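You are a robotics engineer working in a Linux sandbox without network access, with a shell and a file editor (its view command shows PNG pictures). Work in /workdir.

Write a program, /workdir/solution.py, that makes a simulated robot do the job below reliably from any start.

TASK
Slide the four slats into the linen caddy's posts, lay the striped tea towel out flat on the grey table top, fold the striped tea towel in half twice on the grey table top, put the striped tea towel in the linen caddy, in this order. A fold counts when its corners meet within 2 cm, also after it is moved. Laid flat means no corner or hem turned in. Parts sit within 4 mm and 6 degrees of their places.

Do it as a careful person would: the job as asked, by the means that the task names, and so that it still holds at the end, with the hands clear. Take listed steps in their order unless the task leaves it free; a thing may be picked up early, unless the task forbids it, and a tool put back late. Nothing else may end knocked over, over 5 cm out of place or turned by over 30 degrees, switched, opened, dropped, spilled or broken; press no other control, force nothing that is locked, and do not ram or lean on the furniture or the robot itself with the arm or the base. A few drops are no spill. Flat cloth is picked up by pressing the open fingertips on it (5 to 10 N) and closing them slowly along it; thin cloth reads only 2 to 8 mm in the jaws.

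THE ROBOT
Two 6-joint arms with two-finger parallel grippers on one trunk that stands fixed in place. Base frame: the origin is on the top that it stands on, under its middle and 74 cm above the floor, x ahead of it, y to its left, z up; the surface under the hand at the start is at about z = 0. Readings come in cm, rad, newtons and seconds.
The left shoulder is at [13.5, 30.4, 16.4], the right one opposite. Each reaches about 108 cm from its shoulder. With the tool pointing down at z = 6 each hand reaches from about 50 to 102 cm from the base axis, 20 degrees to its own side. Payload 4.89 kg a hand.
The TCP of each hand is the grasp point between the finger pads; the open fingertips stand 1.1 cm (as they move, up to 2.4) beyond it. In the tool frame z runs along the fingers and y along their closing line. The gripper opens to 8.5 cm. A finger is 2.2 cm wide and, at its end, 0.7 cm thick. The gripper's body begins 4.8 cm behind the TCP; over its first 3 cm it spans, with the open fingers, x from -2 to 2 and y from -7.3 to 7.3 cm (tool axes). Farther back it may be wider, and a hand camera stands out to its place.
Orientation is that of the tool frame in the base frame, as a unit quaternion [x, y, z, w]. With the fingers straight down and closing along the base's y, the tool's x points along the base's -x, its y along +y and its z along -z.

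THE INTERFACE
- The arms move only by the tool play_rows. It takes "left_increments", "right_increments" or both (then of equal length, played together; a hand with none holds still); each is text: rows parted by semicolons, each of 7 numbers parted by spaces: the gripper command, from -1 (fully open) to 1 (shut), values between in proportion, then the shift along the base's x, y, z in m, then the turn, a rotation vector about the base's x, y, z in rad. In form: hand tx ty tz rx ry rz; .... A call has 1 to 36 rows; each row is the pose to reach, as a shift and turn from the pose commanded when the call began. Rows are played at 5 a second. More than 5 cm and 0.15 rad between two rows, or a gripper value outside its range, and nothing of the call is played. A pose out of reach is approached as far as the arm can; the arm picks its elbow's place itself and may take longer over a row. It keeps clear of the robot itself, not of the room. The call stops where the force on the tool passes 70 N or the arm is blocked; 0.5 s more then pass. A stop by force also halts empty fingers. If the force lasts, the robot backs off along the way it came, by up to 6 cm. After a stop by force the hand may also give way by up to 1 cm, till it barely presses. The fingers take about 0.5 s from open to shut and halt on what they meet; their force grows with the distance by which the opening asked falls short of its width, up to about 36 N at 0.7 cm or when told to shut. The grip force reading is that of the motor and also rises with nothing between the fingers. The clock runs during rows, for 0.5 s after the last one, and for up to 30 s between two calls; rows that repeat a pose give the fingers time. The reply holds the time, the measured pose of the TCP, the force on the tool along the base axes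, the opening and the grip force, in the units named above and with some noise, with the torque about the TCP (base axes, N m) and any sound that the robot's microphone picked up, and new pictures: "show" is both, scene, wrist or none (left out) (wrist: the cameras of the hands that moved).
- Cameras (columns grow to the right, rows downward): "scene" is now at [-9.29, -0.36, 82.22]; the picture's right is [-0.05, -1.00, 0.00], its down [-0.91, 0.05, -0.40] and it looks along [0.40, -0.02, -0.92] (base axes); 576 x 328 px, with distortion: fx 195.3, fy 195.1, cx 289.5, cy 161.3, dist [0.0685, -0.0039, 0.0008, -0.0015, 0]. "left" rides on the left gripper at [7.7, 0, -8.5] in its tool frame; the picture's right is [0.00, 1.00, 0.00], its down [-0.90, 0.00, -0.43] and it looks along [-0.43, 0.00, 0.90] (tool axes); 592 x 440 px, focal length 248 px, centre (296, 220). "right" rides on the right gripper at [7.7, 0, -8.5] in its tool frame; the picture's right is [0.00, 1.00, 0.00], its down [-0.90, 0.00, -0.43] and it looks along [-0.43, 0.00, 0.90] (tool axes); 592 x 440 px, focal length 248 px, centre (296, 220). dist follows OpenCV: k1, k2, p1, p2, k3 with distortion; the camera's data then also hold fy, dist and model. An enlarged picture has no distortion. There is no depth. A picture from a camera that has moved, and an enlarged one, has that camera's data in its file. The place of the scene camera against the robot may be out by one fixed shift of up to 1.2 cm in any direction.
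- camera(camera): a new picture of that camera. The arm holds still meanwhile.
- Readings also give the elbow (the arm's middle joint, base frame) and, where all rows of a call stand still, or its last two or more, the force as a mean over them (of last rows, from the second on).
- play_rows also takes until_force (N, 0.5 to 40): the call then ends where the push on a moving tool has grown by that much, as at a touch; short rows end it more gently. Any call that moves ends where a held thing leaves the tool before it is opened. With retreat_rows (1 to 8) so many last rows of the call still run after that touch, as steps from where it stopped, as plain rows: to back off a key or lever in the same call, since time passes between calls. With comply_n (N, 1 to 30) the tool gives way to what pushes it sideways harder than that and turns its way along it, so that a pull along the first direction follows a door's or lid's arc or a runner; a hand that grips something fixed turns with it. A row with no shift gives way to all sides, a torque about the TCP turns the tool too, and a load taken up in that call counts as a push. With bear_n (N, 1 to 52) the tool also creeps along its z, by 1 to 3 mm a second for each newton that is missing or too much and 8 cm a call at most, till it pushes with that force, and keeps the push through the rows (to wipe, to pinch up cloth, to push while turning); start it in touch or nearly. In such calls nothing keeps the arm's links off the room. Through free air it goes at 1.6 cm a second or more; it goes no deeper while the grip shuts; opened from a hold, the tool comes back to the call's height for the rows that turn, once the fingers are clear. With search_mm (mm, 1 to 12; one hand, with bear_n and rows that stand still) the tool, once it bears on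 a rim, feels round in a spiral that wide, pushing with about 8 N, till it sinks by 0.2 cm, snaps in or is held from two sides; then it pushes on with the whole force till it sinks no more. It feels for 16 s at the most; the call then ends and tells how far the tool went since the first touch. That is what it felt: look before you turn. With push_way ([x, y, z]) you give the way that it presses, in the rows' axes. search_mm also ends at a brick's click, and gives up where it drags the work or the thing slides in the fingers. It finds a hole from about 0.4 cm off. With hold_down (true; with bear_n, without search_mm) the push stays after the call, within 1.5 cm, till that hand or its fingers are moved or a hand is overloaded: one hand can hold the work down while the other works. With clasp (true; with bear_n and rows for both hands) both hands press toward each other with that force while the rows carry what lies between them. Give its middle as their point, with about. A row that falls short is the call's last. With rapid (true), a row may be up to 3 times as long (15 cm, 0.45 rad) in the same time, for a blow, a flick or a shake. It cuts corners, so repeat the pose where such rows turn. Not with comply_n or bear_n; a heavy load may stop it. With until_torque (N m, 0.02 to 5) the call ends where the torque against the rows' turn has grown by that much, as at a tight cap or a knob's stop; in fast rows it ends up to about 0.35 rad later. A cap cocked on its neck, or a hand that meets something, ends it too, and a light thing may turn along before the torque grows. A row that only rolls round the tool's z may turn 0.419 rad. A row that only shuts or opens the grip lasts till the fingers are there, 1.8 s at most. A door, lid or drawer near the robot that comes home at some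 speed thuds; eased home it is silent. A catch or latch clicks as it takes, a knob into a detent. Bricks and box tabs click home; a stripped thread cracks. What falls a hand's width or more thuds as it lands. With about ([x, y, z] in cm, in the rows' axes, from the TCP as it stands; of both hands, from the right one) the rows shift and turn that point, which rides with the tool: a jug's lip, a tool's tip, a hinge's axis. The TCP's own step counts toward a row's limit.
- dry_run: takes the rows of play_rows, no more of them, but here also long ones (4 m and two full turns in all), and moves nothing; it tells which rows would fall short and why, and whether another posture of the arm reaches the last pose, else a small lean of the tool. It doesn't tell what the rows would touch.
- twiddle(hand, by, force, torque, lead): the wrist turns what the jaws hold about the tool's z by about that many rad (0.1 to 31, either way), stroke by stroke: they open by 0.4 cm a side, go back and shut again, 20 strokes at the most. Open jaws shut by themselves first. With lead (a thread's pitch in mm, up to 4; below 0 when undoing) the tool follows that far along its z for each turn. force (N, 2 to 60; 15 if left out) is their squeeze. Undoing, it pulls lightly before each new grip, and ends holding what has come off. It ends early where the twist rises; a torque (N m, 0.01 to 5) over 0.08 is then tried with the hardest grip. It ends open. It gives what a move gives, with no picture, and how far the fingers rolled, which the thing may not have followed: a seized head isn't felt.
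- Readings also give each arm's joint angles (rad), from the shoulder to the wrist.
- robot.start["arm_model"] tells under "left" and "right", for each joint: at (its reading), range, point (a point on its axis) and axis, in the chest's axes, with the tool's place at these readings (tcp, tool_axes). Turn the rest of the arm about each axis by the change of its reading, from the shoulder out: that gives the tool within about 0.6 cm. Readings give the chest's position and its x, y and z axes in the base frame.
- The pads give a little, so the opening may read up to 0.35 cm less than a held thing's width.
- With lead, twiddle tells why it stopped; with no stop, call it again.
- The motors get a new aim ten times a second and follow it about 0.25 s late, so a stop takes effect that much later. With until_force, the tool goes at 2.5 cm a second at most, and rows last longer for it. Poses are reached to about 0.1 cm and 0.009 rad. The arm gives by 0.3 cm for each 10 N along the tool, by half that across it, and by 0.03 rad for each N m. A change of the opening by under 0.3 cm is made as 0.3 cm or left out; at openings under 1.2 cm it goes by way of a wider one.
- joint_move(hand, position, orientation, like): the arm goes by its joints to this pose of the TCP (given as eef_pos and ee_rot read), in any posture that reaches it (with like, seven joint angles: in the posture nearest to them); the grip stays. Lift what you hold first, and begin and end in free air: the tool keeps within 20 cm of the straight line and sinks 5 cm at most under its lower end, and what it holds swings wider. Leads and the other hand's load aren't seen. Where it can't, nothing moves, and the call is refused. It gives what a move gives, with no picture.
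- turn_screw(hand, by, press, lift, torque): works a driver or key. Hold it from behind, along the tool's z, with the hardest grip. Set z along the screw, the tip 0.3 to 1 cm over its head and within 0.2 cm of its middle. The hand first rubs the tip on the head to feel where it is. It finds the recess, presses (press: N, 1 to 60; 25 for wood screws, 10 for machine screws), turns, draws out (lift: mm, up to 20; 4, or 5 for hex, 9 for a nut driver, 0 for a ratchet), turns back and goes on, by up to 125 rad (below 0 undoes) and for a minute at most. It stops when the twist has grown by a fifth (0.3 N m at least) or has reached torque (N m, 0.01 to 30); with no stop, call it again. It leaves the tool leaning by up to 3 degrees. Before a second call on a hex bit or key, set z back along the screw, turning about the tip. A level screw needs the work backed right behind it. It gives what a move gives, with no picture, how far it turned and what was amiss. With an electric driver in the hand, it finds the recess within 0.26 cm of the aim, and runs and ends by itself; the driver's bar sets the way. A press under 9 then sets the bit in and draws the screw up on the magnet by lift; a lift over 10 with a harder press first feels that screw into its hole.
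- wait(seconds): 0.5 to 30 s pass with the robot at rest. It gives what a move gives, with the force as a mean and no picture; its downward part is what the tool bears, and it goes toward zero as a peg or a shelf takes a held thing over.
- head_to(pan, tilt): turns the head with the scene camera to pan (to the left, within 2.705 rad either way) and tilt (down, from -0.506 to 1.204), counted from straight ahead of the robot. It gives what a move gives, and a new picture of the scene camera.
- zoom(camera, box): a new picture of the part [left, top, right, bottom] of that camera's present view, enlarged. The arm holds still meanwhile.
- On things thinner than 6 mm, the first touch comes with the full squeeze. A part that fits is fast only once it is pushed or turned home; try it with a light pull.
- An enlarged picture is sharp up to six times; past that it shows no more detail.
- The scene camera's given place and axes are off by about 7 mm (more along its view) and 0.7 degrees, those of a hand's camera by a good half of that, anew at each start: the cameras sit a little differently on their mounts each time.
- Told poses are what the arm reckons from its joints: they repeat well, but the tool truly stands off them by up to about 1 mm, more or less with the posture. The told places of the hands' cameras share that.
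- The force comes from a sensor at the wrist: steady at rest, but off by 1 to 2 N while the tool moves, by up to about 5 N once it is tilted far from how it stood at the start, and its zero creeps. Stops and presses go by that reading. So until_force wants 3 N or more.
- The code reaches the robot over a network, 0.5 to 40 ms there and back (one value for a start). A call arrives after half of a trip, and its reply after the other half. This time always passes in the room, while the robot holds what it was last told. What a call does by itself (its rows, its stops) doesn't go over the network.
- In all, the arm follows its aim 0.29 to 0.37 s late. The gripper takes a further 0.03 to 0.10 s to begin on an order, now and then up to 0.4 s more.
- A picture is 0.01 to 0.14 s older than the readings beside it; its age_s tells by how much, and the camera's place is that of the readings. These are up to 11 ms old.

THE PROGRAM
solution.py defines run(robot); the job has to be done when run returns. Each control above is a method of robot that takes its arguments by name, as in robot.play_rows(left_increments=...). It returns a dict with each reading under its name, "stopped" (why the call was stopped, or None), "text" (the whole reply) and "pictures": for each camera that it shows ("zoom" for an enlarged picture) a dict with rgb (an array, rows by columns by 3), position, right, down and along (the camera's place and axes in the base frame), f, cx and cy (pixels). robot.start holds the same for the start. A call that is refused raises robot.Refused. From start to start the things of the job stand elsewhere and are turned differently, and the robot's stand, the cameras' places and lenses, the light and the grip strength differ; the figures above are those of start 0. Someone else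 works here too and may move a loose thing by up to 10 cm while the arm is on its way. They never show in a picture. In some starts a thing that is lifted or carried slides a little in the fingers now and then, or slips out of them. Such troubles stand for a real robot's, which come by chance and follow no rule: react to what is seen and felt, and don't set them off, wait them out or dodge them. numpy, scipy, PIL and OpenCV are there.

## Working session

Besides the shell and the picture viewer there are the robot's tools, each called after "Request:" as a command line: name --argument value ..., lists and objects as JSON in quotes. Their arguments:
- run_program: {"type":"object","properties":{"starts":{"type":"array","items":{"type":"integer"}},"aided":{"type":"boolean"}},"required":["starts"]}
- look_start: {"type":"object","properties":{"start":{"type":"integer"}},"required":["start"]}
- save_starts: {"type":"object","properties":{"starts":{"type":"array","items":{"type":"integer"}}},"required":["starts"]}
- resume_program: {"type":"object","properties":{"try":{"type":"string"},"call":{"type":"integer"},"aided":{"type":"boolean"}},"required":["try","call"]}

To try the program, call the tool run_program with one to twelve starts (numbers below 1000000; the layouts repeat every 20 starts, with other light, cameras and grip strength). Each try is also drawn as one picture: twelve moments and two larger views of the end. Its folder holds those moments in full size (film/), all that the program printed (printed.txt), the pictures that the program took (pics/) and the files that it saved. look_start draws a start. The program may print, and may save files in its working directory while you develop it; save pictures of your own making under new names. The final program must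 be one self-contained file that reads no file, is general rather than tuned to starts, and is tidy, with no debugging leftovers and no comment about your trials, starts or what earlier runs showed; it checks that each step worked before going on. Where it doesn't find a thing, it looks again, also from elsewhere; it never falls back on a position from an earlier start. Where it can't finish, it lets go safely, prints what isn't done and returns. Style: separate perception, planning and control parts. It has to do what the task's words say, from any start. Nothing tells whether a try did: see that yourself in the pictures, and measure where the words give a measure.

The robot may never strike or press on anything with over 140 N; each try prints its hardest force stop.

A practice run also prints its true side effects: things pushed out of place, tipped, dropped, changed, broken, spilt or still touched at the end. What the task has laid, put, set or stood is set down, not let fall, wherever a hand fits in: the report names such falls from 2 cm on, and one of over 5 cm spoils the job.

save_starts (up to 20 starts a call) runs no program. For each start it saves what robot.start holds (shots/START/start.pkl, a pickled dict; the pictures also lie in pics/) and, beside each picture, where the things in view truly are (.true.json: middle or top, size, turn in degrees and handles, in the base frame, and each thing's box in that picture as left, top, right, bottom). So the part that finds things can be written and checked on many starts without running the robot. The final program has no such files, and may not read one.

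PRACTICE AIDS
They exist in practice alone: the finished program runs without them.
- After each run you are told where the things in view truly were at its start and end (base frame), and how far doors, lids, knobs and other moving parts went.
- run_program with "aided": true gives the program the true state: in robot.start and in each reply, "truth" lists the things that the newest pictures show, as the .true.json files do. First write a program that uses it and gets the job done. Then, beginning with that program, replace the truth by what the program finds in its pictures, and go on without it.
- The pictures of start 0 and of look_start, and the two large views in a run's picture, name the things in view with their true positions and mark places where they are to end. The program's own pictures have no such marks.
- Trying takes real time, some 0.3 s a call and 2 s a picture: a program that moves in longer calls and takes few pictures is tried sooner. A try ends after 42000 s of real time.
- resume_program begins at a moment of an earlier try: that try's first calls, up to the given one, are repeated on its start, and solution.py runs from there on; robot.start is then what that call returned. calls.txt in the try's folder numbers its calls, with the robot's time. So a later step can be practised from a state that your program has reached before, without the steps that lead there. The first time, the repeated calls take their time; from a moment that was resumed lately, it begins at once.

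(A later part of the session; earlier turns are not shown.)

```bash
cd /workdir && cat src/40_cloth.py src/50_poses.py src/54_towel_plans.py
```

```text
# ======================================================================================
# Perception: the table and the towel
# ======================================================================================

TOWEL_MAP = Grid((16.0, -84.0), (82.0, 30.0), 0.15)
OUTLINE_STEP = 0.25
CLOTH_TOP = 0.25


@dataclass(frozen=True)
class Room:
    """The free part of the table: its far edge, its right edge and the caddy on its left."""
    far: float
    right: float
    caddy: Body

    @property
    def left(self):
        return float(self.caddy.corners()[:, 1].min())


def find_room(view, caddy):
    """Follow the table forward and to the right from under the camera until its grey ends."""
    rgb, seen = view.from_above(TOWEL_MAP, 0.0)
    off_table = ~seen | (tones_against_table(rgb, seen)[..., WARMTH] > 0.2)
    row, column = TOWEL_MAP.cells(view.camera.place).astype(int)
    band = int(18.0 / TOWEL_MAP.cell)
    shares = off_table[row:, column - band:column + band].mean(axis=1), off_table[row - band:row + band, column::-1].mean(axis=0)
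    far, right = (np.argmax(np.r_[share, 1.0] > 0.5) * TOWEL_MAP.cell for share in shares)
    return Room(view.camera.place[0] + far, view.camera.place[1] - right, caddy)


def disc(radius):
    size = 2 * int(round(radius / TOWEL_MAP.cell)) + 1
    return cv2.getStructuringElement(cv2.MORPH_ELLIPSE, (size, size))


def grown(mask, radius):
    change = cv2.dilate if radius > 0 else cv2.erode
    return change(mask.astype(np.uint8), disc(abs(radius))).astype(bool)


def parts_touching(mask, seeds):
    labels = ndimage.label(mask)[0]
    return mask & np.isin(labels, labels[seeds])


def hidden_by(points, view, z):
    """The cells at this height that lie behind the hull of these points."""
    eye = view.camera.place
    shadow = eye + (points - eye) * (eye[2] - z) / (eye[2] - points[:, 2:])
    cells = cv2.convexHull(np.round(TOWEL_MAP.cells(shadow)[:, ::-1]).astype(np.int32))
    return cv2.fillConvexPoly(np.zeros(TOWEL_MAP.shape, np.uint8), cells, 1).astype(bool)


def towel_cells(rgb, clear):
    """The cells of the towel and of its stripes. Shadows and sheen are soft, the towel's edge is sharp."""
    tone = tones_against_table(rgb, clear)
    stripes = clear & (tone[..., WARMTH] > 0.45) & (tone[..., LIGHTNESS] > -0.9)
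    if stripes.sum() * TOWEL_MAP.cell ** 2 < 1.0:
        return None
    red = np.log(cv2.GaussianBlur(rgb[..., 0], (0, 0), 0.8) + 12.0)
    white = np.percentile(red[grown(stripes, 1.0) & clear], 80)
    grey = np.median(np.r_[red[clear & (red < white - 0.25)], white - 0.25])
    slope = np.hypot(*np.gradient(red)) / TOWEL_MAP.cell
    plain = grown(clear & (slope < 0.2) & (red < (grey + white) / 2), -0.45) & ~grown(stripes, 2.0)
    markers = np.zeros(TOWEL_MAP.shape, np.int32)
    markers[parts_touching(plain, grown(~clear, 1.0))] = 1
    markers[stripes | (clear & (red > white - 0.15 * (white - grey)))] = 2
    levels = np.where(clear, np.clip(120 * (red - white) + 230, 30, 255), 0).astype(np.uint8)
    basin = clear & (cv2.watershed(np.dstack([levels] * 3), markers) != 1)
    nearest = ndimage.distance_transform_edt(grown(basin | ~clear, 0.45), return_distances=False, return_indices=True)
    cells = grown(grown(basin & (red > red[tuple(nearest)] + 0.15) | stripes, 0.3), -0.3)
    return ndimage.binary_fill_holes(cells), stripes


@dataclass(frozen=True)
class Corner:
    """A point of the outline, with the ways from it along the hem and along the short edge.

    The score tells how well the stripes and the angle there suit a true corner of the towel, the
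    freedom how much bare table lies beside its two edges.
    """
    place: np.ndarray
    hem: np.ndarray
    edge: np.ndarray
    score: float
    freedom: float

    @property
    def is_true(self):
        return self.score > 0.7

    @property
    def inward(self):
        return unit(self.hem + self.edge)


class Towel:
    """The towel as it lies: its cells on the map, its outline and the corners of that."""

    def __init__(self, cells, stripes):
        self.cells, self.stripes = cells, stripes
        self.area = cells.sum() * TOWEL_MAP.cell ** 2
        contour = max(cv2.findContours(cells.astype(np.uint8), cv2.RETR_EXTERNAL, cv2.CHAIN_APPROX_NONE)[0], key=len)
        points = ndimage.gaussian_filter1d(TOWEL_MAP.places(contour[:, 0, ::-1]), 1.0, axis=0, mode="wrap")
        run = np.r_[0.0, np.cumsum(np.linalg.norm(np.diff(points, axis=0), axis=1))]
        self.outline = np.column_stack([np.interp(np.arange(0, run[-1], OUTLINE_STEP), run, part) for part in points.T])
        self.middle = self.outline.mean(axis=0)
        self.corners = [self.corner_at(index) for index in self.bends()]

    @staticmethod
    def seen_in(view, room):
        """The towel on the free part of the table, if it is there."""
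        rgb, seen = view.from_above(TOWEL_MAP, CLOTH_TOP)
        x, y, _ = np.moveaxis(TOWEL_MAP.points(0.0), -1, 0)
        free = (x < room.far) & (y > room.right) & ~hidden_by(room.caddy.corners(), view, CLOTH_TOP)
        found = towel_cells(rgb, ndimage.binary_erosion(seen & free & (y < room.caddy.pose.place[1]), disc(0.45)))
        if found is None:
            return None
        cells, stripes = found
        labels, count = ndimage.label(cells)
        largest = np.argmax(ndimage.sum_labels(grown(stripes, 4.0), labels, range(1, count + 1))) + 1
        return Towel(labels == largest, stripes) if (labels == largest).sum() * TOWEL_MAP.cell ** 2 > 20.0 else None

    def bends(self):
        """Where the outline turns sharply outward."""
        span = int(2.0 / OUTLINE_STEP)
        before = unit(self.outline - np.roll(self.outline, span, axis=0))
        after = unit(np.roll(self.outline, -span, axis=0) - self.outline)
        turn = np.arctan2(before[:, 0] * after[:, 1] - before[:, 1] * after[:, 0], (before * after).sum(axis=1))
        turn *= np.sign(turn.sum())
        return np.flatnonzero((turn > 0.55) & (turn == ndimage.maximum_filter1d(turn, 2 * span + 1, mode="wrap")))

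    def corner_at(self, index):
        place = self.outline[index]
        steps = np.arange(int(0.5 / OUTLINE_STEP), int(3.5 / OUTLINE_STEP))
        arms = [self.outline.take(index + side * steps, axis=0, mode="wrap") for side in (-1, 1)]
        ways = [unit(arm[len(arm) // 2:].mean(axis=0) - arm[:len(arm) // 2].mean(axis=0)) for arm in arms]
        crookedness = sum(np.std(arm @ left_of(way)) for arm, way in zip(arms, ways))
        shape = np.clip(1.1 - (ways[0] @ ways[1]) ** 2 - crookedness, 0.0, 1.1)
        beside = [place + run * way - other for way, other in (ways, ways[::-1]) for run in np.arange(0.0, 8.0, 0.25)]
        freedom = 1.0 - TOWEL_MAP.sample(self.cells, beside).mean()
        return max((Corner(place, hem, edge, shape * self.stripe_match(place, hem, edge), freedom)
                    for hem, edge in (ways, ways[::-1])), key=lambda corner: corner.score)

    def stripe_match(self, place, hem, edge):
        """The share of lines across the hem on which a white band is followed by the wide stripe."""
        depths = np.arange(0.4, 4.6, 0.15)
        lines = place + np.arange(0.7, 4.0, 0.5)[:, None, None] * hem + depths[:, None] * edge
        orange = TOWEL_MAP.sample(self.stripes, lines) > 0.5
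        first = depths[orange.argmax(axis=1)]
        return float(np.mean((1.3 < first) & (first < 3.2) & (orange.sum(axis=1) >= 5)))

    def oblong(self):
        """The outline's outermost points: near left, far left, far right and near right."""
        angle = wrap(np.radians(cv2.minAreaRect(self.outline.astype(np.float32))[2]), np.pi / 2)
        diagonals = [direction(angle + 3 * np.pi / 4 - k * np.pi / 2) for k in range(4)]
        return np.array([self.outline[np.argmax(self.outline @ way)] + 0.15 * way for way in diagonals])

    def size(self):
        """The lengths of the oblong's left, far, right and near side."""
        corners = self.oblong()
        return np.linalg.norm(np.roll(corners, -1, axis=0) - corners, axis=1)

    def unevenness(self):
        """How far the outline strays from the oblong's sides."""
        corners = self.oblong().astype(np.float32)
        return max(abs(cv2.pointPolygonTest(corners, tuple(point), True)) for point in self.outline)

    def lies_flat(self):
        true_corners = [corner.place for corner in self.corners if corner.is_true]
        return (all(any(distance(place, corner) < 1.0 for place in true_corners) for corner in self.oblong())
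                and np.abs(self.size() - [TOWEL_SHORT, TOWEL_LONG] * 2).max() < 1.8
                and self.area > 0.95 * TOWEL_LONG * TOWEL_SHORT and self.unevenness() < 1.5)


# ======================================================================================
# Planning: poses and paths of the hands
# ======================================================================================

def hand_pose(place, yaw, pitch=0.0):
    """Fingers down, the camera looking toward yaw; a positive pitch makes it look more steeply."""
    return Pose(np.array(place, float), spin(yaw) * Rotation.from_rotvec([0.0, pitch, 0.0]) * FINGERS_DOWN)


def viewpoint(target, yaw, pitch, stand_off):
    """The pose from which a hand's camera sees the target beside the fingers."""
    turn = hand_pose(target, yaw, pitch).turn
    return Pose(target - turn.apply(stand_off * CLEAR_SIGHT + CAMERA_PLACE), turn)


def tip_reach(width):
    """How far the fingertips stand beyond the TCP at this opening."""
    return FINGERTIP - 0.0243 * max(width - 1.07, 0.0) ** 2


def finger_skin(width):
    """Points on the fingers, in the tool frame; they get thicker toward the gripper's body."""
    heights = np.linspace(0.0, 7.0, 15)
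    thickness = np.interp(heights, [2.0, 3.7, 5.0], [0.8, 1.5, 3.1])
    return np.array([[x * FINGER_HALF_WIDTH, side * (width / 2 + part * thick), tip_reach(width) - height]
                     for height, thick in zip(heights, thickness)
                     for x, side, part in itertools.product((-1, 0, 1), (-1, 1), np.linspace(0, 1, 6))])


def arm_heading(hand, place):
    offset = np.asarray(place)[:2] - ARM_BASE[hand]
    return heading(offset) + SIDE[hand] * np.arcsin(min(WRIST_OFFSET / np.linalg.norm(offset), 1.0))


def wrist_angle(hand, place, yaw):
    return wrap(yaw - arm_heading(hand, place))


def easier_yaw(hand, place, yaw):
    """Of the two yaws with the same closing line, the one that twists the wrist less."""
    return yaw if abs(wrist_angle(hand, place, yaw)) <= np.pi / 2 else wrap(yaw + np.pi)


def within_reach(hand, place):
    return REACH[0] < distance(np.asarray(place)[:2], ARM_BASE[hand]) < REACH[1]


def yaw_and_lean(hand, pose):
    """A hand's turn as a yaw inside the wrist's range and a lean."""
    turn = pose.turn * FINGERS_DOWN.inv()
    yaw = 2 * np.arctan2(*turn.as_quat()[2:])
    yaw = arm_heading(hand, pose.place) + wrist_angle(hand, pose.place, yaw)
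    return np.r_[yaw, (spin(-yaw) * turn).as_rotvec()]


def eased(rows):
    """Fractions of a way that speed up and slow down, and never step farther than 1 / rows."""
    ramp = np.array([0.2, 0.5, 0.8] if rows > 3 else [0.5] if rows > 1 else [])
    steps = np.r_[ramp, np.ones(max(int(np.ceil(rows - 2 * ramp.sum())), 1)), ramp[::-1]]
    return np.cumsum(steps) / steps.sum()


def straight_paths(starts, goals, step):
    """Paths on which the hands arrive together, going at most so many cm in a row."""
    turns = {hand: (yaw_and_lean(hand, starts[hand]), yaw_and_lean(hand, goals[hand])) for hand in goals}
    rows = max(max(distance(starts[hand].place, goals[hand].place), 32 * distance(*turns[hand])) for hand in goals)
    paths = {hand: [] for hand in goals}
    for part, (hand, (first, last)) in itertools.product(eased(rows / step), turns.items()):
        yaw, *lean = first + part * (last - first)
        place = starts[hand].place + part * (goals[hand].place - starts[hand].place)
        paths[hand].append(Pose(place, spin(yaw) * Rotation.from_rotvec(lean) * FINGERS_DOWN))
    return paths


def paths_through(starts, stages, step):
    paths = {hand: [] for hand in stages[0]}
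    for before, stage in zip([starts, *stages], stages):
        for hand, path in straight_paths(before, stage, step).items():
            paths[hand] += path
    return paths


def raised(pose, height):
    return pose.shifted(max(height - pose.place[2], 0.0) * UP)


# ======================================================================================
# Planning: the towel
# ======================================================================================

PINCH_OPENING = 3.6
PINCH_DEPTH = 1.2
PINCH_ASIDE = 1.3
HANDS_APART = 17.0
CADDY_BERTH = 4.0
HEM_SPAN = TOWEL_LONG - 2 * PINCH_ASIDE
FOLD_FLAP = 3.7


def tip_pose(place, height, yaw):
    """Fingers down, with their tips so high over this place."""
    return hand_pose(at_height(place, height + FINGERTIP), yaw)


def hand_yaw(pose):
    return wrap(pose.yaw + np.pi)


def edge_pinch(corner, along, inward, aside=PINCH_ASIDE):
    """A pinch near a corner whose jaws close across the edge that runs this way."""
    across = left_of(along) * np.sign(left_of(along) @ inward)
    return tip_pose(corner + aside * along + PINCH_DEPTH * across, 0.0, heading(along))


def corner_pinch(hand, corner):
    """A true corner is taken by its hem; any other is squeezed from both sides."""
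    if corner.is_true:
        pose = edge_pinch(corner.place, corner.hem, corner.edge)
    else:
        pose = tip_pose(corner.place + 2.0 * corner.inward, 0.0, heading(corner.inward))
    twist = wrist_angle(hand, pose.place, hand_yaw(pose))
    return Pose(pose.place, spin(np.clip(twist, 0.1 - WRIST_RANGE, WRIST_RANGE - 0.1) - twist) * pose.turn)


def can_pinch(hand, corner, room):
    pose = corner_pinch(hand, corner)
    fingers = pose.outward(finger_skin(PINCH_OPENING))
    return (within_reach(hand, pose.place) and pose.place[0] < room.far - 0.5 and pose.place[1] > room.right + 0.5
            and min(wall.gap(fingers) for wall in [room.caddy, *slots(room.caddy)]) > 0.2)


def leads_to(corner, place):
    """Whether this is a true corner whose hem may well end at that place."""
    way = place[:2] - corner.place
    return corner.is_true and corner.hem @ unit(way) > 0.8 and -7.0 < np.linalg.norm(way) - TOWEL_LONG < 1.5


def hem_ends(towel, room):
    """The two corners of a hem that lies open, one for each hand, if there are such."""
    pairs = [{LEFT: left, RIGHT: right} for left, right in itertools.permutations(towel.corners, 2)
             if left.place[1] > right.place[1] and leads_to(left, right.place) and leads_to(right, left.place)
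             and can_pinch(LEFT, left, room) and can_pinch(RIGHT, right, room)]
    return max(pairs, key=lambda pair: pair[LEFT].score + pair[RIGHT].score, default=None)


def first_hold(towel, room):
    """The hand and the corner by which a crumpled towel is taken up."""
    choices = [(hand, corner) for hand in HANDS for corner in towel.corners if can_pinch(hand, corner, room)]
    return max(choices, key=lambda choice: (choice[0] == RIGHT, choice[1].score + choice[1].freedom), default=None)


def next_hold(towel, room, hand, held):
    """The corner for the free hand: the other end of the held hem, or else the farthest one."""
    choices = [corner for corner in towel.corners
               if SIDE[hand] * (corner.place[1] - held[1]) > HANDS_APART and can_pinch(hand, corner, room)]
    return max(choices, default=None,
               key=lambda corner: (leads_to(corner, held), distance(corner.place, held[:2]) + 8.0 * corner.is_true))


def spread_middle(room):
    """Where the flat towel is to lie: beside the caddy, as far out as the table and the left arm allow."""
    y = room.left - CADDY_BERTH - TOWEL_LONG / 2
    reach = ARM_BASE[LEFT][0] + np.sqrt(max(REACH[1] ** 2 - (y + FOLD_FLAP - ARM_BASE[LEFT][1]) ** 2, 0.0))
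    return np.array([min(room.far - 1.0, max(reach + PINCH_ASIDE, 61.0)) - TOWEL_SHORT / 2, y])


def held_apart(middle, spacing, height, turn=0.0):
    """The two hands side by side, their cameras looking at each other."""
    return {hand: tip_pose(middle + SIDE[hand] * spacing / 2 * direction(turn + np.pi / 2), height,
                           turn - SIDE[hand] * np.pi / 2) for hand in HANDS}


def sweeping_paths(starts, goals, bend, step):
    """Paths that change height early (bend over 1) or late (below 1), as cloth is laid down or taken up."""
    paths = straight_paths(starts, goals, step)
    for hand, path in paths.items():
        low, high = sorted((starts[hand].place[2], goals[hand].place[2]))
        parts = np.clip([(pose.place[2] - low) / (high - low) for pose in path], 0.0, 1.0)
        paths[hand] = [pose.shifted((part ** bend - part) * (high - low) * UP) for pose, part in zip(path, parts)]
    return paths


def edge_pinches(ends, middle, asides=None):
    """Pinches at the two ends of one of the towel's sides."""
    along = unit(ends[RIGHT] - ends[LEFT])
    return {hand: edge_pinch(ends[hand], SIDE[hand] * along, middle - ends[hand], (asides or {}).get(hand, PINCH_ASIDE))
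            for hand in HANDS}


def fold_releases(targets, way, height, flap):
    """Where the hands let go, so that the corners in them fall on the targets."""
    along = unit(targets[RIGHT] - targets[LEFT])
    return {hand: tip_pose(targets[hand] + SIDE[hand] * PINCH_ASIDE * along - flap * way, height,
                           heading(SIDE[hand] * along)) for hand in HANDS}
```

```bash
cd /workdir && cat src/60_control.py src/70_survey.py
```

```text
# ======================================================================================
# Control
# ======================================================================================

MOST_ROWS = 36
CLEAR_HEIGHT = 13.0


class Setback(Exception):
    """A step has not worked; the message says what is amiss."""


class Arms:
    """Moves the two hands and keeps track of what they were last told."""

    def __init__(self, robot):
        self.robot = robot
        self.reading = robot.start
        self.aims = {hand: self.pose(hand) for hand in HANDS}
        self.widths = {hand: min(self.opening(hand), FULL_OPENING) for hand in HANDS}

    def pose(self, hand):
        return Pose(np.array(self.reading[f"{hand}_eef_pos"]), Rotation.from_quat(self.reading[f"{hand}_ee_rot"]))

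    def force(self, hand):
        return np.array(self.reading[f"{hand}_wrist_force"])

    def torque(self, hand):
        return np.array(self.reading[f"{hand}_wrist_torque"])

    def opening(self, hand):
        return float(self.reading[f"{hand}_opening"])

    def row(self, hand, pose, width):
        aim = self.aims[hand]
        numbers = [1 - 2 * width / FULL_OPENING, *(pose.place - aim.place) / 100,
                   *(pose.turn * aim.turn.inv()).as_rotvec()]
        return " ".join(f"{number:.5f}" for number in numbers)

    def follow(self, paths, widths=None, **options):
        """Play paths of equal length, with an opening for each row; returns why they stopped, if so."""
        count = len(next(iter(paths.values())))
        widths = {hand: [self.widths[hand]] * count for hand in paths} | (widths or {})
        for first in range(0, count, MOST_ROWS):
            rows = range(first, min(first + MOST_ROWS, count))
            texts = {f"{hand}_increments": "; ".join(self.row(hand, path[k], widths[hand][k]) for k in rows)
                     for hand, path in paths.items()}
            self.reading = self.robot.play_rows(**texts, **options)
            stopped = self.reading["stopped"]
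            for hand, path in paths.items():
                fell_short = not self.pose(hand).near(path[rows[-1]], 0.7, 0.04)
                self.aims[hand] = self.pose(hand) if stopped or fell_short else path[rows[-1]]
                self.widths[hand] = widths[hand][rows[-1]]
            if stopped:
                return stopped
        return None

    def move(self, *stages, step=4.5, width=None):
        """Go straight to each set of poses in turn."""
        paths = paths_through(self.aims, stages, step)
        widths = None if width is None else {hand: [width] * len(path) for hand, path in paths.items()}
        stopped = self.follow(paths, widths)
        if stopped:
            raise Setback(stopped)

    def travel(self, goals, height=CLEAR_HEIGHT, **options):
        """Go to these poses by a way that keeps above this height."""
        over = {hand: raised(goal, height) for hand, goal in goals.items()}
        stages = [over, goals] if any(goal.place[2] < height - 0.5 for goal in goals.values()) else [goals]
        if any(self.aims[hand].place[2] < height - 0.5 for hand in goals):
            stages.insert(0, {hand: raised(self.aims[hand], height) for hand in goals})
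        self.move(*stages, **options)

    def trim(self, hand, goal):
        """Take out what is left between a hand and its goal."""
        for _ in range(3):
            pose = self.pose(hand)
            if distance(pose.place[:2], goal.place[:2]) < 0.03 and (pose.turn * goal.turn.inv()).magnitude() < 0.003:
                break
            self.aims[hand] = pose
            self.move({hand: goal})

    def shift(self, hands, shift, step=4.5):
        self.move({hand: self.aims[hand].shifted(shift) for hand in hands}, step=step)

    def grip(self, hands, width):
        self.follow({hand: [self.aims[hand]] for hand in hands}, {hand: [width] for hand in hands})

    def rest(self, seconds=0.5):
        self.reading = self.robot.wait(seconds=seconds)

    def push(self, hand, shift, force, step=0.3):
        """Go slowly until the push has grown by this force; tells whether it did."""
        start = self.aims[hand]
        parts = np.linspace(0, 1, int(np.ceil(np.linalg.norm(shift) / step)) + 1)[1:]
        stopped = self.follow({hand: [start.shifted(part * np.asarray(shift)) for part in parts]}, until_force=force)
        if stopped:
            self.aims[hand] = start.shifted(unit(shift) * ((self.pose(hand).place - start.place) @ unit(shift)))
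        return bool(stopped)


class Cameras:
    """Takes enlarged pictures, corrected for how each hand camera truly sits on its mount."""

    def __init__(self, robot, arms):
        self.robot = robot
        self.arms = arms
        self.whole = {name: View.of(picture) for name, picture in robot.start["pictures"].items()}
        self.corrections = {name: np.zeros(6) for name in self.whole}

    def look(self, name, points):
        """A picture of the part of the camera's view that holds these points."""
        whole = self.whole[name]
        if name in HANDS:
            mount = Pose(CAMERA_PLACE, Rotation.from_matrix(CAMERA_AXES.T))
            whole = replace(whole, camera=self.arms.pose(name) * mount)
        pixels = whole.pixels(points)
        low = np.clip(pixels.min(axis=0) - 8, 0, whole.size - 100)
        high = np.clip(pixels.max(axis=0) + 8, low + 60, whole.size)
        reply = self.robot.zoom(camera=name, box=[int(edge) for edge in (*low, *high)])
        return View.of(reply["pictures"]["zoom"]).remounted(self.corrections[name])


# ======================================================================================
# The job: keeping track of the caddy
# ======================================================================================

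OUT_OF_SIGHT = {LEFT: hand_pose([58.0, 30.0, 36.0], 0.0), RIGHT: hand_pose([58.0, -12.0, 36.0], 0.0)}
OUT_OF_THE_WAY = {LEFT: hand_pose([48.0, 42.0, 30.0], 0.0), RIGHT: hand_pose([48.0, -42.0, 30.0], 0.0)}
WORK_AREA = block((45.0, -3.0), (30.0, 62.0), POST_TOP)


class CaddyWatch:
    """Knows where the caddy is, which of its sides are filled, and where the loose slats are."""

    def __init__(self, arms, cameras):
        self.arms, self.cameras = arms, cameras
        self.caddy = None
        self.filled = set()
        self.loose = []

    def seated(self, caddy=None):
        return [slots(caddy or self.caddy)[side] for side in sorted(self.filled)]

    def overview(self):
        self.arms.travel(OUT_OF_SIGHT)
        return self.cameras.look("scene", WORK_AREA)

    def view_from(self, hand, pose, points):
        self.arms.travel(OUT_OF_THE_WAY | {hand: pose})
        self.arms.rest()
        return self.cameras.look(hand, points)

    def search(self):
        """Find the caddy roughly: from the head, or failing that from a hand."""
        caddy = spot_caddy(self.overview())
        for y in (10.0, 35.0, -15.0):
            caddy = caddy or spot_caddy(self.view_from(LEFT, viewpoint([45.0, y, 0.0], 0.0, 0.1, 46.0), WORK_AREA))
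        if caddy is None:
            raise Setback("the caddy is not to be seen")
        self.caddy = self.turned_like_before(caddy)

    def turned_like_before(self, caddy):
        before = self.caddy.pose.yaw if self.caddy else 0.0
        return caddy.at(Pose(caddy.pose.place, spin(before + wrap(caddy.pose.yaw - before, np.pi))))

    def surroundings(self):
        return self.caddy.pose.outward(block((0.0, 0.0), CADDY_HALF + 2.5, POST_TOP))

    def sighting(self, view, freedom, held=()):
        """The caddy fitted to a picture, from where it was or else from where it is spotted."""
        for spot in (lambda _: self.caddy, spot_caddy):
            guess = spot(view)
            if guess is not None:
                guess = self.turned_like_before(guess)
                fit = fit_body([view], guess, freedom, [*self.seated(guess), *self.loose, *held])
                if fit.agreement > 0.75:
                    return fit
        return None

    def calibrate(self, hand):
        """Look at the caddy from several sides to learn how this hand's camera is mounted."""
        sightings = []
        for yaw, aside in itertools.product((0.0, -np.pi / 2, -np.pi / 4), (15.0, -15.0)):
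            yaw *= SIDE[hand]
            target = self.caddy.pose.place + at_height(aside * left_of(direction(yaw)), 3.0)
            if len(sightings) < 4 and within_reach(hand, target + [4.0, -4.0 * SIDE[hand], 0.0]):
                view = self.view_from(hand, viewpoint(target, yaw, 0.1, 36.0), self.surroundings())
                fit = self.sighting(view, NEARLY_ON_TABLE)
                sightings += fit.matches if fit else []
        if len(sightings) >= 3:
            correction, caddy, error = calibrate(sightings, self.caddy)
            if error < 0.6:
                self.cameras.corrections[hand], self.caddy = correction, caddy
                return
        raise Setback(f"the {hand} camera's views of the caddy don't agree")

    def measure(self, hand=LEFT, aside=0.0):
        """Look at the caddy from above and take its place from that."""
        for _ in range(2):
            pose = viewpoint(self.caddy.pose.place + [0.0, aside, 3.0], 0.0, 0.1, 38.0)
            view = self.view_from(hand, pose, self.surroundings())
            fit = self.sighting(view, ON_TABLE)
            if fit:
                self.caddy = fit.body
                return view
            self.search()
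        raise Setback("the caddy can't be made out clearly")

    def check_slats(self):
        """Measure the caddy and forget every slat that isn't where it should be."""
        view = self.measure(aside=5.0)
        for side in sorted(self.filled):
            slot = slots(self.caddy)[side]
            others = [self.caddy, *self.loose, *(slots(self.caddy)[other] for other in self.filled - {side})]
            fit = fit_body([view], slot, ON_TABLE / 20, others, 5)
            if fit.agreement < 0.5 or not sits_in(fit.body, slot):
                self.filled.remove(side)
        if self.loose:
            view = self.cameras.look(LEFT, np.concatenate([slat.corners() for slat in self.loose]))
            fits = [fit_body([view], slat, ON_TABLE / 10, self.beside(slat), 5) for slat in self.loose]
            self.loose = [slat for slat, fit in zip(self.loose, fits) if fit.agreement > 0.5]

    def beside(self, slat):
        return [self.caddy, *self.seated(), *(other for other in self.loose if other is not slat)]

    def missing(self):
        """The lengths of the slats that aren't accounted for."""
        return set(Counter(map(slat_length, slots(self.caddy))) - Counter(map(slat_length, self.seated() + self.loose)))

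    def inspect(self, place, yaw):
        """Look for slats round a place, from above it and from both sides of this direction."""
        middle, yaw = at_height(place, 2.0), easier_yaw(LEFT, place, yaw)
        poses = [viewpoint(middle + at_height(aside * left_of(direction(yaw))), yaw, 0.1, 37.0)
                 for aside in np.linspace(-18.0, 18.0, 13)]
        poses = [pose for pose in poses if within_reach(LEFT, pose.place)]
        if len(poses) < 5:
            return
        above = min(poses[2:-2], key=lambda pose: distance(pose.place, middle))
        views = [self.view_from(LEFT, pose, block(place, (18.0, 18.0), POST_TOP))
                 for pose in (poses[0], above, poses[-1])]
        for slat in find_slats(views, middle, self.caddy, self.seated() + self.loose, self.missing()):
            sides = {side for side, slot in enumerate(slots(self.caddy)) if sits_in(slat, slot)}
            self.filled |= sides
            self.loose += [] if sides else [slat]

    def take_stock(self, last_seen=None):
        """Account for all four slats, looking first where one was last seen and then everywhere."""
        self.check_slats()
        if self.missing() and last_seen is not None:
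            self.inspect(last_seen.place, last_seen.yaw)
        if self.missing():
            known = [*self.seated(), *self.loose]
            patches = spot_green(self.overview())
            patches.sort(key=lambda patch: any(slat.gap([at_height(patch[0], 3.0)]) < 3.0 for slat in known))
            for place, yaw in patches:
                if self.missing():
                    self.inspect(place, yaw)
```

```bash
cd /workdir && cat src/74_towel.py dev/harness.py dev/x5.py
```

```text
# ======================================================================================
# The job: the towel
# ======================================================================================

NEAR_LEFT, FAR_LEFT, FAR_RIGHT, NEAR_RIGHT = range(4)
TUNE = dict(press=0.25, lay_z=0.5, lay_open=3.6, lay_sweep=4.0, fold_z=(0.9, 1.3), fold_open=3.0, fold_sweep=5.0, fold_bend=1.2,
            flap=(3.7, 3.7), stow_aside=1.3, stow_open=3.0, stow_sweep=0.5, rise=0.2)


class TowelFolder:
    """Spreads the towel, folds it twice and lays it in the caddy."""

    def __init__(self, arms, cameras, watch):
        self.arms, self.cameras, self.watch = arms, cameras, watch
        self.room = None

    def overview(self, hand):
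        """A picture of the free part of the table; the other hand stays put if it holds the towel."""
        side = self.watch.caddy.pose.place[1]
        pose = viewpoint([43.0, side - (41.0 if hand == RIGHT else 21.0), 0.0], 0.0, 0.15, 54.0)
        idle = {other: OUT_OF_THE_WAY[other] for other in HANDS if not self.holds(other)}
        self.arms.travel(idle | {hand: pose}, width=FULL_OPENING)
        self.arms.rest()
        return self.cameras.look(hand, block((47.0, side - 44.0), (28.0, 40.0), 0.0))

    def look(self, hand=RIGHT):
        view = self.overview(hand)
        self.room = self.room or find_room(view, self.watch.caddy)
        towel = Towel.seen_in(view, self.room)
        if towel is None:
            raise Setback("the towel is not to be seen")
        return towel

    def pinch(self, poses, width=PINCH_OPENING):
        """Press the open fingertips on the cloth and close them along it."""
        arms = self.arms
        arms.travel({hand: pose.shifted(1.5 * UP) for hand, pose in poses.items()}, width=width)
        for hand in poses:
            arms.push(hand, -2.5 * UP, 4.0)
        parts = np.linspace(0.0, 1.0, 7)
        depths = TUNE['press'] - 0.06 * parts - 0.02 * (np.arange(len(parts)) % 2)
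        arms.follow({hand: [arms.aims[hand].shifted(-depth * UP) for depth in depths] for hand in poses},
                    {hand: width * (1 - parts) for hand in poses})
        arms.shift(poses, 1.5 * UP)
        self.check_hold(poses)

    def holds(self, hand):
        return self.arms.widths[hand] == 0.0 and self.arms.opening(hand) > 0.06

    def check_hold(self, hands):
        if not all(map(self.holds, hands)):
            raise Setback("the towel is not in the fingers")

    def release(self, hands, width, sweep):
        """Open the jaws and stroke the cloth that was in them flat."""
        arms = self.arms
        arms.grip(hands, width)
        low = {hand: arms.aims[hand].shifted(at_height(sweep, TUNE['rise'])) for hand in hands}
        arms.move(low, {hand: pose.shifted(3.0 * UP) for hand, pose in low.items()}, step=1.5)

    def spread(self):
        for _ in range(5):
            towel = self.look()
            if towel.lies_flat():
                return towel
            try:
                ends = hem_ends(towel, self.room)
                if ends:
                    self.pinch({hand: corner_pinch(hand, corner) for hand, corner in ends.items()})
                    self.lay_out()
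                else:
                    self.find_hem(towel)
                self.release(HANDS, TUNE['lay_open'], np.array([-TUNE['lay_sweep'], 0.0]))
            except Setback as setback:
                print(f"Spreading the towel again: {setback}")
                self.let_go()
        raise Setback("the towel doesn't lie flat")

    def find_hem(self, towel):
        """Go from corner to corner, hand over hand, until the hands hold the two ends of a hem."""
        choice = first_hold(towel, self.room)
        if choice is None:
            raise Setback("the towel is out of reach")
        holder, held = choice
        self.pinch({holder: corner_pinch(holder, held)})
        self.trail(holder)
        for _ in range(3):
            self.check_hold([holder])
            free = OTHER[holder]
            corner = next_hold(self.look(free), self.room, free, self.arms.aims[holder].place)
            if corner is None:
                raise Setback("no second corner is within reach")
            self.pinch({free: corner_pinch(free, corner)})
            if abs(self.lay_out() - HEM_SPAN) < 2.5:
                return
            if corner.is_true or not held.is_true:
                holder, held = free, corner
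            self.release([OTHER[holder]], PINCH_OPENING, np.array([-TUNE['lay_sweep'], 0.0]))

    def trail(self, hand):
        """Let the towel hang from one hand and draw it out along the table."""
        arms, room = self.arms, self.room
        start, end = np.array([44.0, room.left - 6.0]), np.array([44.0, max(room.right + 4.0, room.left - 60.0)])
        while not within_reach(hand, end):
            end[1] += 1.0
        arms.move({hand: raised(arms.aims[hand], 30.0)}, {hand: tip_pose(start, 55.0, np.pi / 2)})
        self.shake([hand])
        arms.move({hand: tip_pose(end, 0.6, np.pi / 2)}, step=3.5)

    def shake(self, hands):
        swings = 4.8 * np.sin(np.arange(1, 13) * np.pi / 2)
        self.arms.follow({hand: [self.arms.aims[hand].shifted([swing, 0.0, 0.0]) for swing in swings] for hand in hands})
        self.arms.rest(1.5)

    def lay_out(self):
        """Stretch the towel between the hands and draw it over the far edge onto the table; returns their span."""
        arms, room = self.arms, self.room
        near = spread_middle(room)[0] - TOWEL_SHORT / 2
        span = distance(arms.aims[LEFT].place, arms.aims[RIGHT].place) - 1.0

        def hands_at(x, height):
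            left = room.left - CADDY_BERTH - PINCH_ASIDE
            return held_apart(np.array([x, left - max(span, HEM_SPAN) / 2]), span, height)

        arms.move({hand: raised(arms.aims[hand], 22.0) for hand in HANDS}, hands_at(near + 18.0, 36.0), step=3.5)
        arms.rest()
        slack = self.pull()
        while span < 52.0 and self.pull() < slack + 1.5:
            self.check_hold(HANDS)
            span += 1.2
            arms.move(hands_at(near + 18.0, 36.0))
        taut, span = span, span - 1.0
        arms.move(hands_at(near + 18.0, 36.0))
        self.shake(HANDS)
        self.check_hold(HANDS)
        beyond = room.far + 3.0
        while not within_reach(LEFT, hands_at(beyond + 3.0, 0.0)[LEFT].place):
            beyond -= 1.0
        arms.move(hands_at(beyond, 32.0), step=3.0)
        arms.rest()
        arms.move(hands_at(beyond - 3.0, 18.0), hands_at(near + 1.5, TUNE['lay_z']), step=2.5)
        self.check_hold(HANDS)
        return taut

    def pull(self):
        """The force with which the towel draws the two hands together."""
        return (self.arms.force(RIGHT)[1] - self.arms.force(LEFT)[1]) / 2

    def corner_near(self, hand, place, outward):
        """The towel's outermost point round a place, as this hand's camera sees it."""
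        towel = Towel.seen_in(self.cameras.look(hand, block(place, (11.0, 11.0), 0.0)), self.room)
        nearby = [point for point in towel.outline if distance(point, place) < 8.0] if towel else []
        if not nearby:
            raise Setback("the corner to fold on is not to be seen")
        return max(nearby, key=lambda point: point @ outward) + 0.15 * outward

    def fold_over(self, expected, way, number):
        """Bring the raised edge down on the two corners that lie about there."""
        arms = self.arms
        arms.rest()
        self.check_hold(HANDS)
        along = unit(expected[LEFT] - expected[RIGHT])
        targets = {hand: self.corner_near(hand, expected[hand], unit(way + SIDE[hand] * along)) for hand in HANDS}
        arms.follow(sweeping_paths(arms.aims, fold_releases(targets, way, TUNE['fold_z'][number], TUNE['flap'][number]), TUNE['fold_bend'], 2.0))
        self.check_hold(HANDS)
        self.release(HANDS, TUNE['fold_open'], TUNE['fold_sweep'] * way)

    def fold_length(self, towel):
        """Raise the left end, which draws the right end within reach of both hands, and lay it on that."""
        arms, corners = self.arms, towel.oblong()
        pinches = edge_pinches({LEFT: corners[FAR_LEFT], RIGHT: corners[NEAR_LEFT]}, towel.middle)
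        spacing = distance(*(pose.place for pose in pinches.values()))
        crease = np.array([spread_middle(self.room)[0], self.room.left - 3.5])
        self.pinch(pinches)
        arms.move(*(held_apart(crease + [0.0, y], spacing, z, -np.pi / 2) for y, z in ((0.0, 30.0), (-1.0, 20.0))), step=2.5)
        expected = {hand: crease + [SIDE[hand] * TOWEL_SHORT / 2, -TOWEL_LONG / 2] for hand in HANDS}
        self.fold_over(expected, np.array([0.0, -1.0]), 0)

    def fold_width(self, towel):
        """Lay the near hems on the far ones."""
        arms, corners = self.arms, towel.oblong()
        way = unit(corners[FAR_LEFT] + corners[FAR_RIGHT] - corners[NEAR_LEFT] - corners[NEAR_RIGHT])
        self.pinch(edge_pinches({LEFT: corners[NEAR_LEFT], RIGHT: corners[NEAR_RIGHT]}, towel.middle))
        arms.shift(HANDS, at_height(12.0 * way, 10.5), step=2.0)
        self.fold_over({LEFT: corners[FAR_LEFT], RIGHT: corners[FAR_RIGHT]}, way, 1)

    def stow(self, towel):
        """Carry the folded towel by its hems, turn it lengthwise to the caddy and lay it in."""
        arms, corners, caddy = self.arms, towel.oblong(), self.watch.caddy.pose
        pinches = edge_pinches({LEFT: corners[FAR_LEFT], RIGHT: corners[FAR_RIGHT]}, towel.middle, {RIGHT: TUNE['stow_aside']})
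        left, right = (pinches[hand].place[:2] for hand in HANDS)
        spacing, first_turn = distance(left, right), heading(left - right) - np.pi / 2
        turn = wrap(caddy.yaw, np.pi) + np.pi / 2
        way, middle = direction(turn), caddy.place[:2] + (TUNE['stow_aside'] - PINCH_ASIDE) / 2 * left_of(direction(turn))
        self.pinch(pinches, PINCH_OPENING + 0.6)
        start = (left + right) / 2 - 10.0 * direction(first_turn)
        arms.move(*(held_apart(start, spacing, z, first_turn) for z in (14.0, 24.0)), step=2.0)
        self.check_hold(HANDS)
        stages = [held_apart(start + part * (middle - 7.5 * way - start), spacing, 24.0, first_turn + part * (turn - first_turn))
                  for part in eased(18)]
        arms.follow({hand: [stage[hand] for stage in stages] for hand in HANDS})
        self.check_hold(HANDS)
        arms.move(*(held_apart(middle + y * way, spacing, CADDY_FLOOR + z, turn) for y, z in ((-7.5, 14.0), (4.0, 1.0))), step=1.8)
        self.check_hold(HANDS)
        self.release(HANDS, TUNE['stow_open'], TUNE['stow_sweep'] * way)

    def let_go(self):
        """After a setback: lay down what is still held, and open both hands."""
        arms = self.arms
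        for hand in sorted(HANDS, key=self.holds):
            if self.holds(hand) and not self.holds(OTHER[hand]) and arms.aims[hand].place[2] > FINGERTIP + 3.0:
                self.trail(hand)
            arms.grip([hand], PINCH_OPENING)
            arms.travel({hand: OUT_OF_THE_WAY[hand]})


# ---------------- development harness ----------------
import pickle, time, sys, traceback, os
np.set_printoptions(precision=2, suppress=True, linewidth=200)
_LOG = open('log.txt', 'w', buffering=1)
def log(*a): print(*a, file=_LOG)
class Spy:
    def __init__(s, robot):
        s._r = robot; s.start = robot.start; s.Refused = robot.Refused; s.n = 0; s.last = robot.start; s.truth = robot.start.get('truth')
    def __getattr__(s, name):
        f = getattr(s._r, name)
        def call(**kw):
            who = '/'.join(fr.name for fr in traceback.extract_stack()[:-1] if fr.filename == traceback.extract_stack()[-1].filename and fr.name not in ('run', 'follow', 'traced', '<listcomp>', '<dictcomp>', '<genexpr>', '<lambda>'))[-48:]
            try: r = f(**kw)
            except Exception as e:
                log('REFUSED', who, name, repr(e)[:300]); raise
            s.n += 1
            if 'clock' in r:
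                s.last = r
                hs = [h for h in HANDS if h + '_increments' in kw] or (HANDS if name != 'dry_run' else [])
                log('#%d t=%.1f %s' % (s.n, r['clock'], who), *['| %s %s y%.1f F%s T%s op%s' % (h[0], r[h + '_eef_pos'], np.degrees(wrap(Pose(0, Rotation.from_quat(r[h + '_ee_rot'])).yaw + np.pi)), r[h + '_wrist_force'], r[h + '_wrist_torque'], r[h + '_opening']) for h in hs], ('STOP ' + r['stopped'][:90]) if r['stopped'] else '')
                extra = [l for l in r['text'].split('\n') if not l.startswith(('clock', 'left_', 'right_', 'chest', 'head', 'stopped', 'left joints', 'right joints'))]
                if extra: log('  NOTE', *extra)
            for cam, pic in (r.get('pictures') or {}).items():
                s.truth = r.get('truth')
                pickle.dump(dict(pic=pic, cam=kw.get('camera'), who=who, truth=s.truth, last={k: v for k, v in s.last.items() if k not in ('pictures', 'text', 'truth')}), open('snap_%03d.pkl' % s.n, 'wb'))
                log('#%d PIC %s %s' % (s.n, kw.get('camera'), who), *[(t['own_corners'], t['lies_open'], t['top_z']) for t in s.truth or [] if 'own_corners' in t and SHOW_TOWEL])
            return r
        return call
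SHOW_TOWEL = False
def brief(x):
    if isinstance(x, Pose): return 'P(%s y%.2f)' % (x.place.round(2), np.degrees(x.yaw))
    if isinstance(x, Body): return 'B' + brief(x.pose) + str(np.degrees(x.pose.turn.as_euler('ZYX'))[1:].round(1))
    if isinstance(x, Fit): return 'Fit(%s a=%.2f n=%d)' % (brief(x.body), x.agreement, sum(m.expected for m in x.matches))
    if isinstance(x, dict): return '{' + ', '.join('%s: %s' % (k, brief(v)) for k, v in x.items()) + '}'
    if isinstance(x, (list, tuple)): return '[' + ', '.join(brief(v) for v in x[:8]) + ']'
    if isinstance(x, np.ndarray): return str(x.round(2).tolist()) if x.size <= 16 else 'arr%s' % (x.shape,)
    if isinstance(x, (float, np.floating)): return '%.3f' % x
    if x is None or isinstance(x, (str, int, bool, np.bool_)): return str(x)
    if hasattr(x, '__dataclass_fields__') and not isinstance(x, (View, EdgeMatches, Grid)): return type(x).__name__ + '(' + ', '.join(brief(getattr(x, k)) for k in x.__dataclass_fields__) + ')'
    return type(x).__name__
def trace(owner, *names):
    for name in names:
        f = globals().get(name) if owner is None else getattr(owner, name, None)
        if f is None: continue
        def make(f, name):
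            def traced(*a, **k):
                t = time.process_time()
                try: r = f(*a, **k)
                except Setback as e:
                    log('  !', name, 'SETBACK', e); raise
                log('  >', name, brief(r)[:600], '(%.1fs)' % (time.process_time() - t)); return r
            return traced
        if owner is None: globals()[name] = make(f, name)
        else: setattr(owner, name, make(f, name))
def prepared(robot):
    spy = Spy(robot)
    if set(spy.start.get('pictures') or {}) != {'scene', 'left', 'right'} or 'left_eef_pos' not in spy.start:
        st = dict(spy.wait(seconds=0.5)); st['pictures'] = {c: spy.camera(camera=c)['pictures'][c] for c in ('left', 'right', 'scene')}; st['truth'] = spy.truth; spy.start = st
    return spy
def seed():
    import re
    return int(re.findall(r'start(\d+)', os.getcwd())[-1])
SHOW_TOWEL = True
trace(None, 'find_room', 'hem_ends', 'first_hold', 'next_hold'); trace(TowelFolder, 'corner_near', 'lay_out')
def describe(t, tag):
    log('TOWEL', tag, 'area %.2f' % (t.area / 1350), 'size', t.size(), 'uneven %.1f' % t.unevenness(), 'oblong', t.oblong().round(1).tolist(), [(c.place.round(1).tolist(), round(float(c.score), 2)) for c in t.corners if c.score > 0.3]); return t
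_look = TowelFolder.look
TowelFolder.look = lambda self, *a: describe(_look(self, *a), '')
_release = TowelFolder.release
def peek(self, hands):
    for h in hands: self.cameras.look(h, self.arms.pose(h).outward(block((0, 0), (3, 7), 0.1) + [0, 0, 3]))
def release(self, hands, width, sweep):
    peek(self, hands); self.arms.grip(hands, width); peek(self, hands); _release(self, hands, width, sweep)
TowelFolder.release = release
def run(robot):
    try: go(robot)
    except Setback as e: print('FAILED', e)
def go(robot):
    robot = prepared(robot); arms = Arms(robot); cams = Cameras(robot, arms); watch = CaddyWatch(arms, cams)
    arms.grip(HANDS, 2.2)
    watch.search(); watch.calibrate(LEFT); watch.calibrate(RIGHT)
    f = TowelFolder(arms, cams, watch)
    for h in HANDS: log('CORR', h, *cams.corrections[h])
    t = f.spread(); log('STAGE flat')
    f.fold_length(t); t = f.look(); log('STAGE fold1')
    f.fold_width(t); t = f.look(); log('STAGE fold2')
    f.stow(t); watch.view_from(RIGHT, viewpoint(watch.caddy.pose.place, 0.0, 0.1, 42.0), watch.surroundings()); log('STAGE stowed')
```

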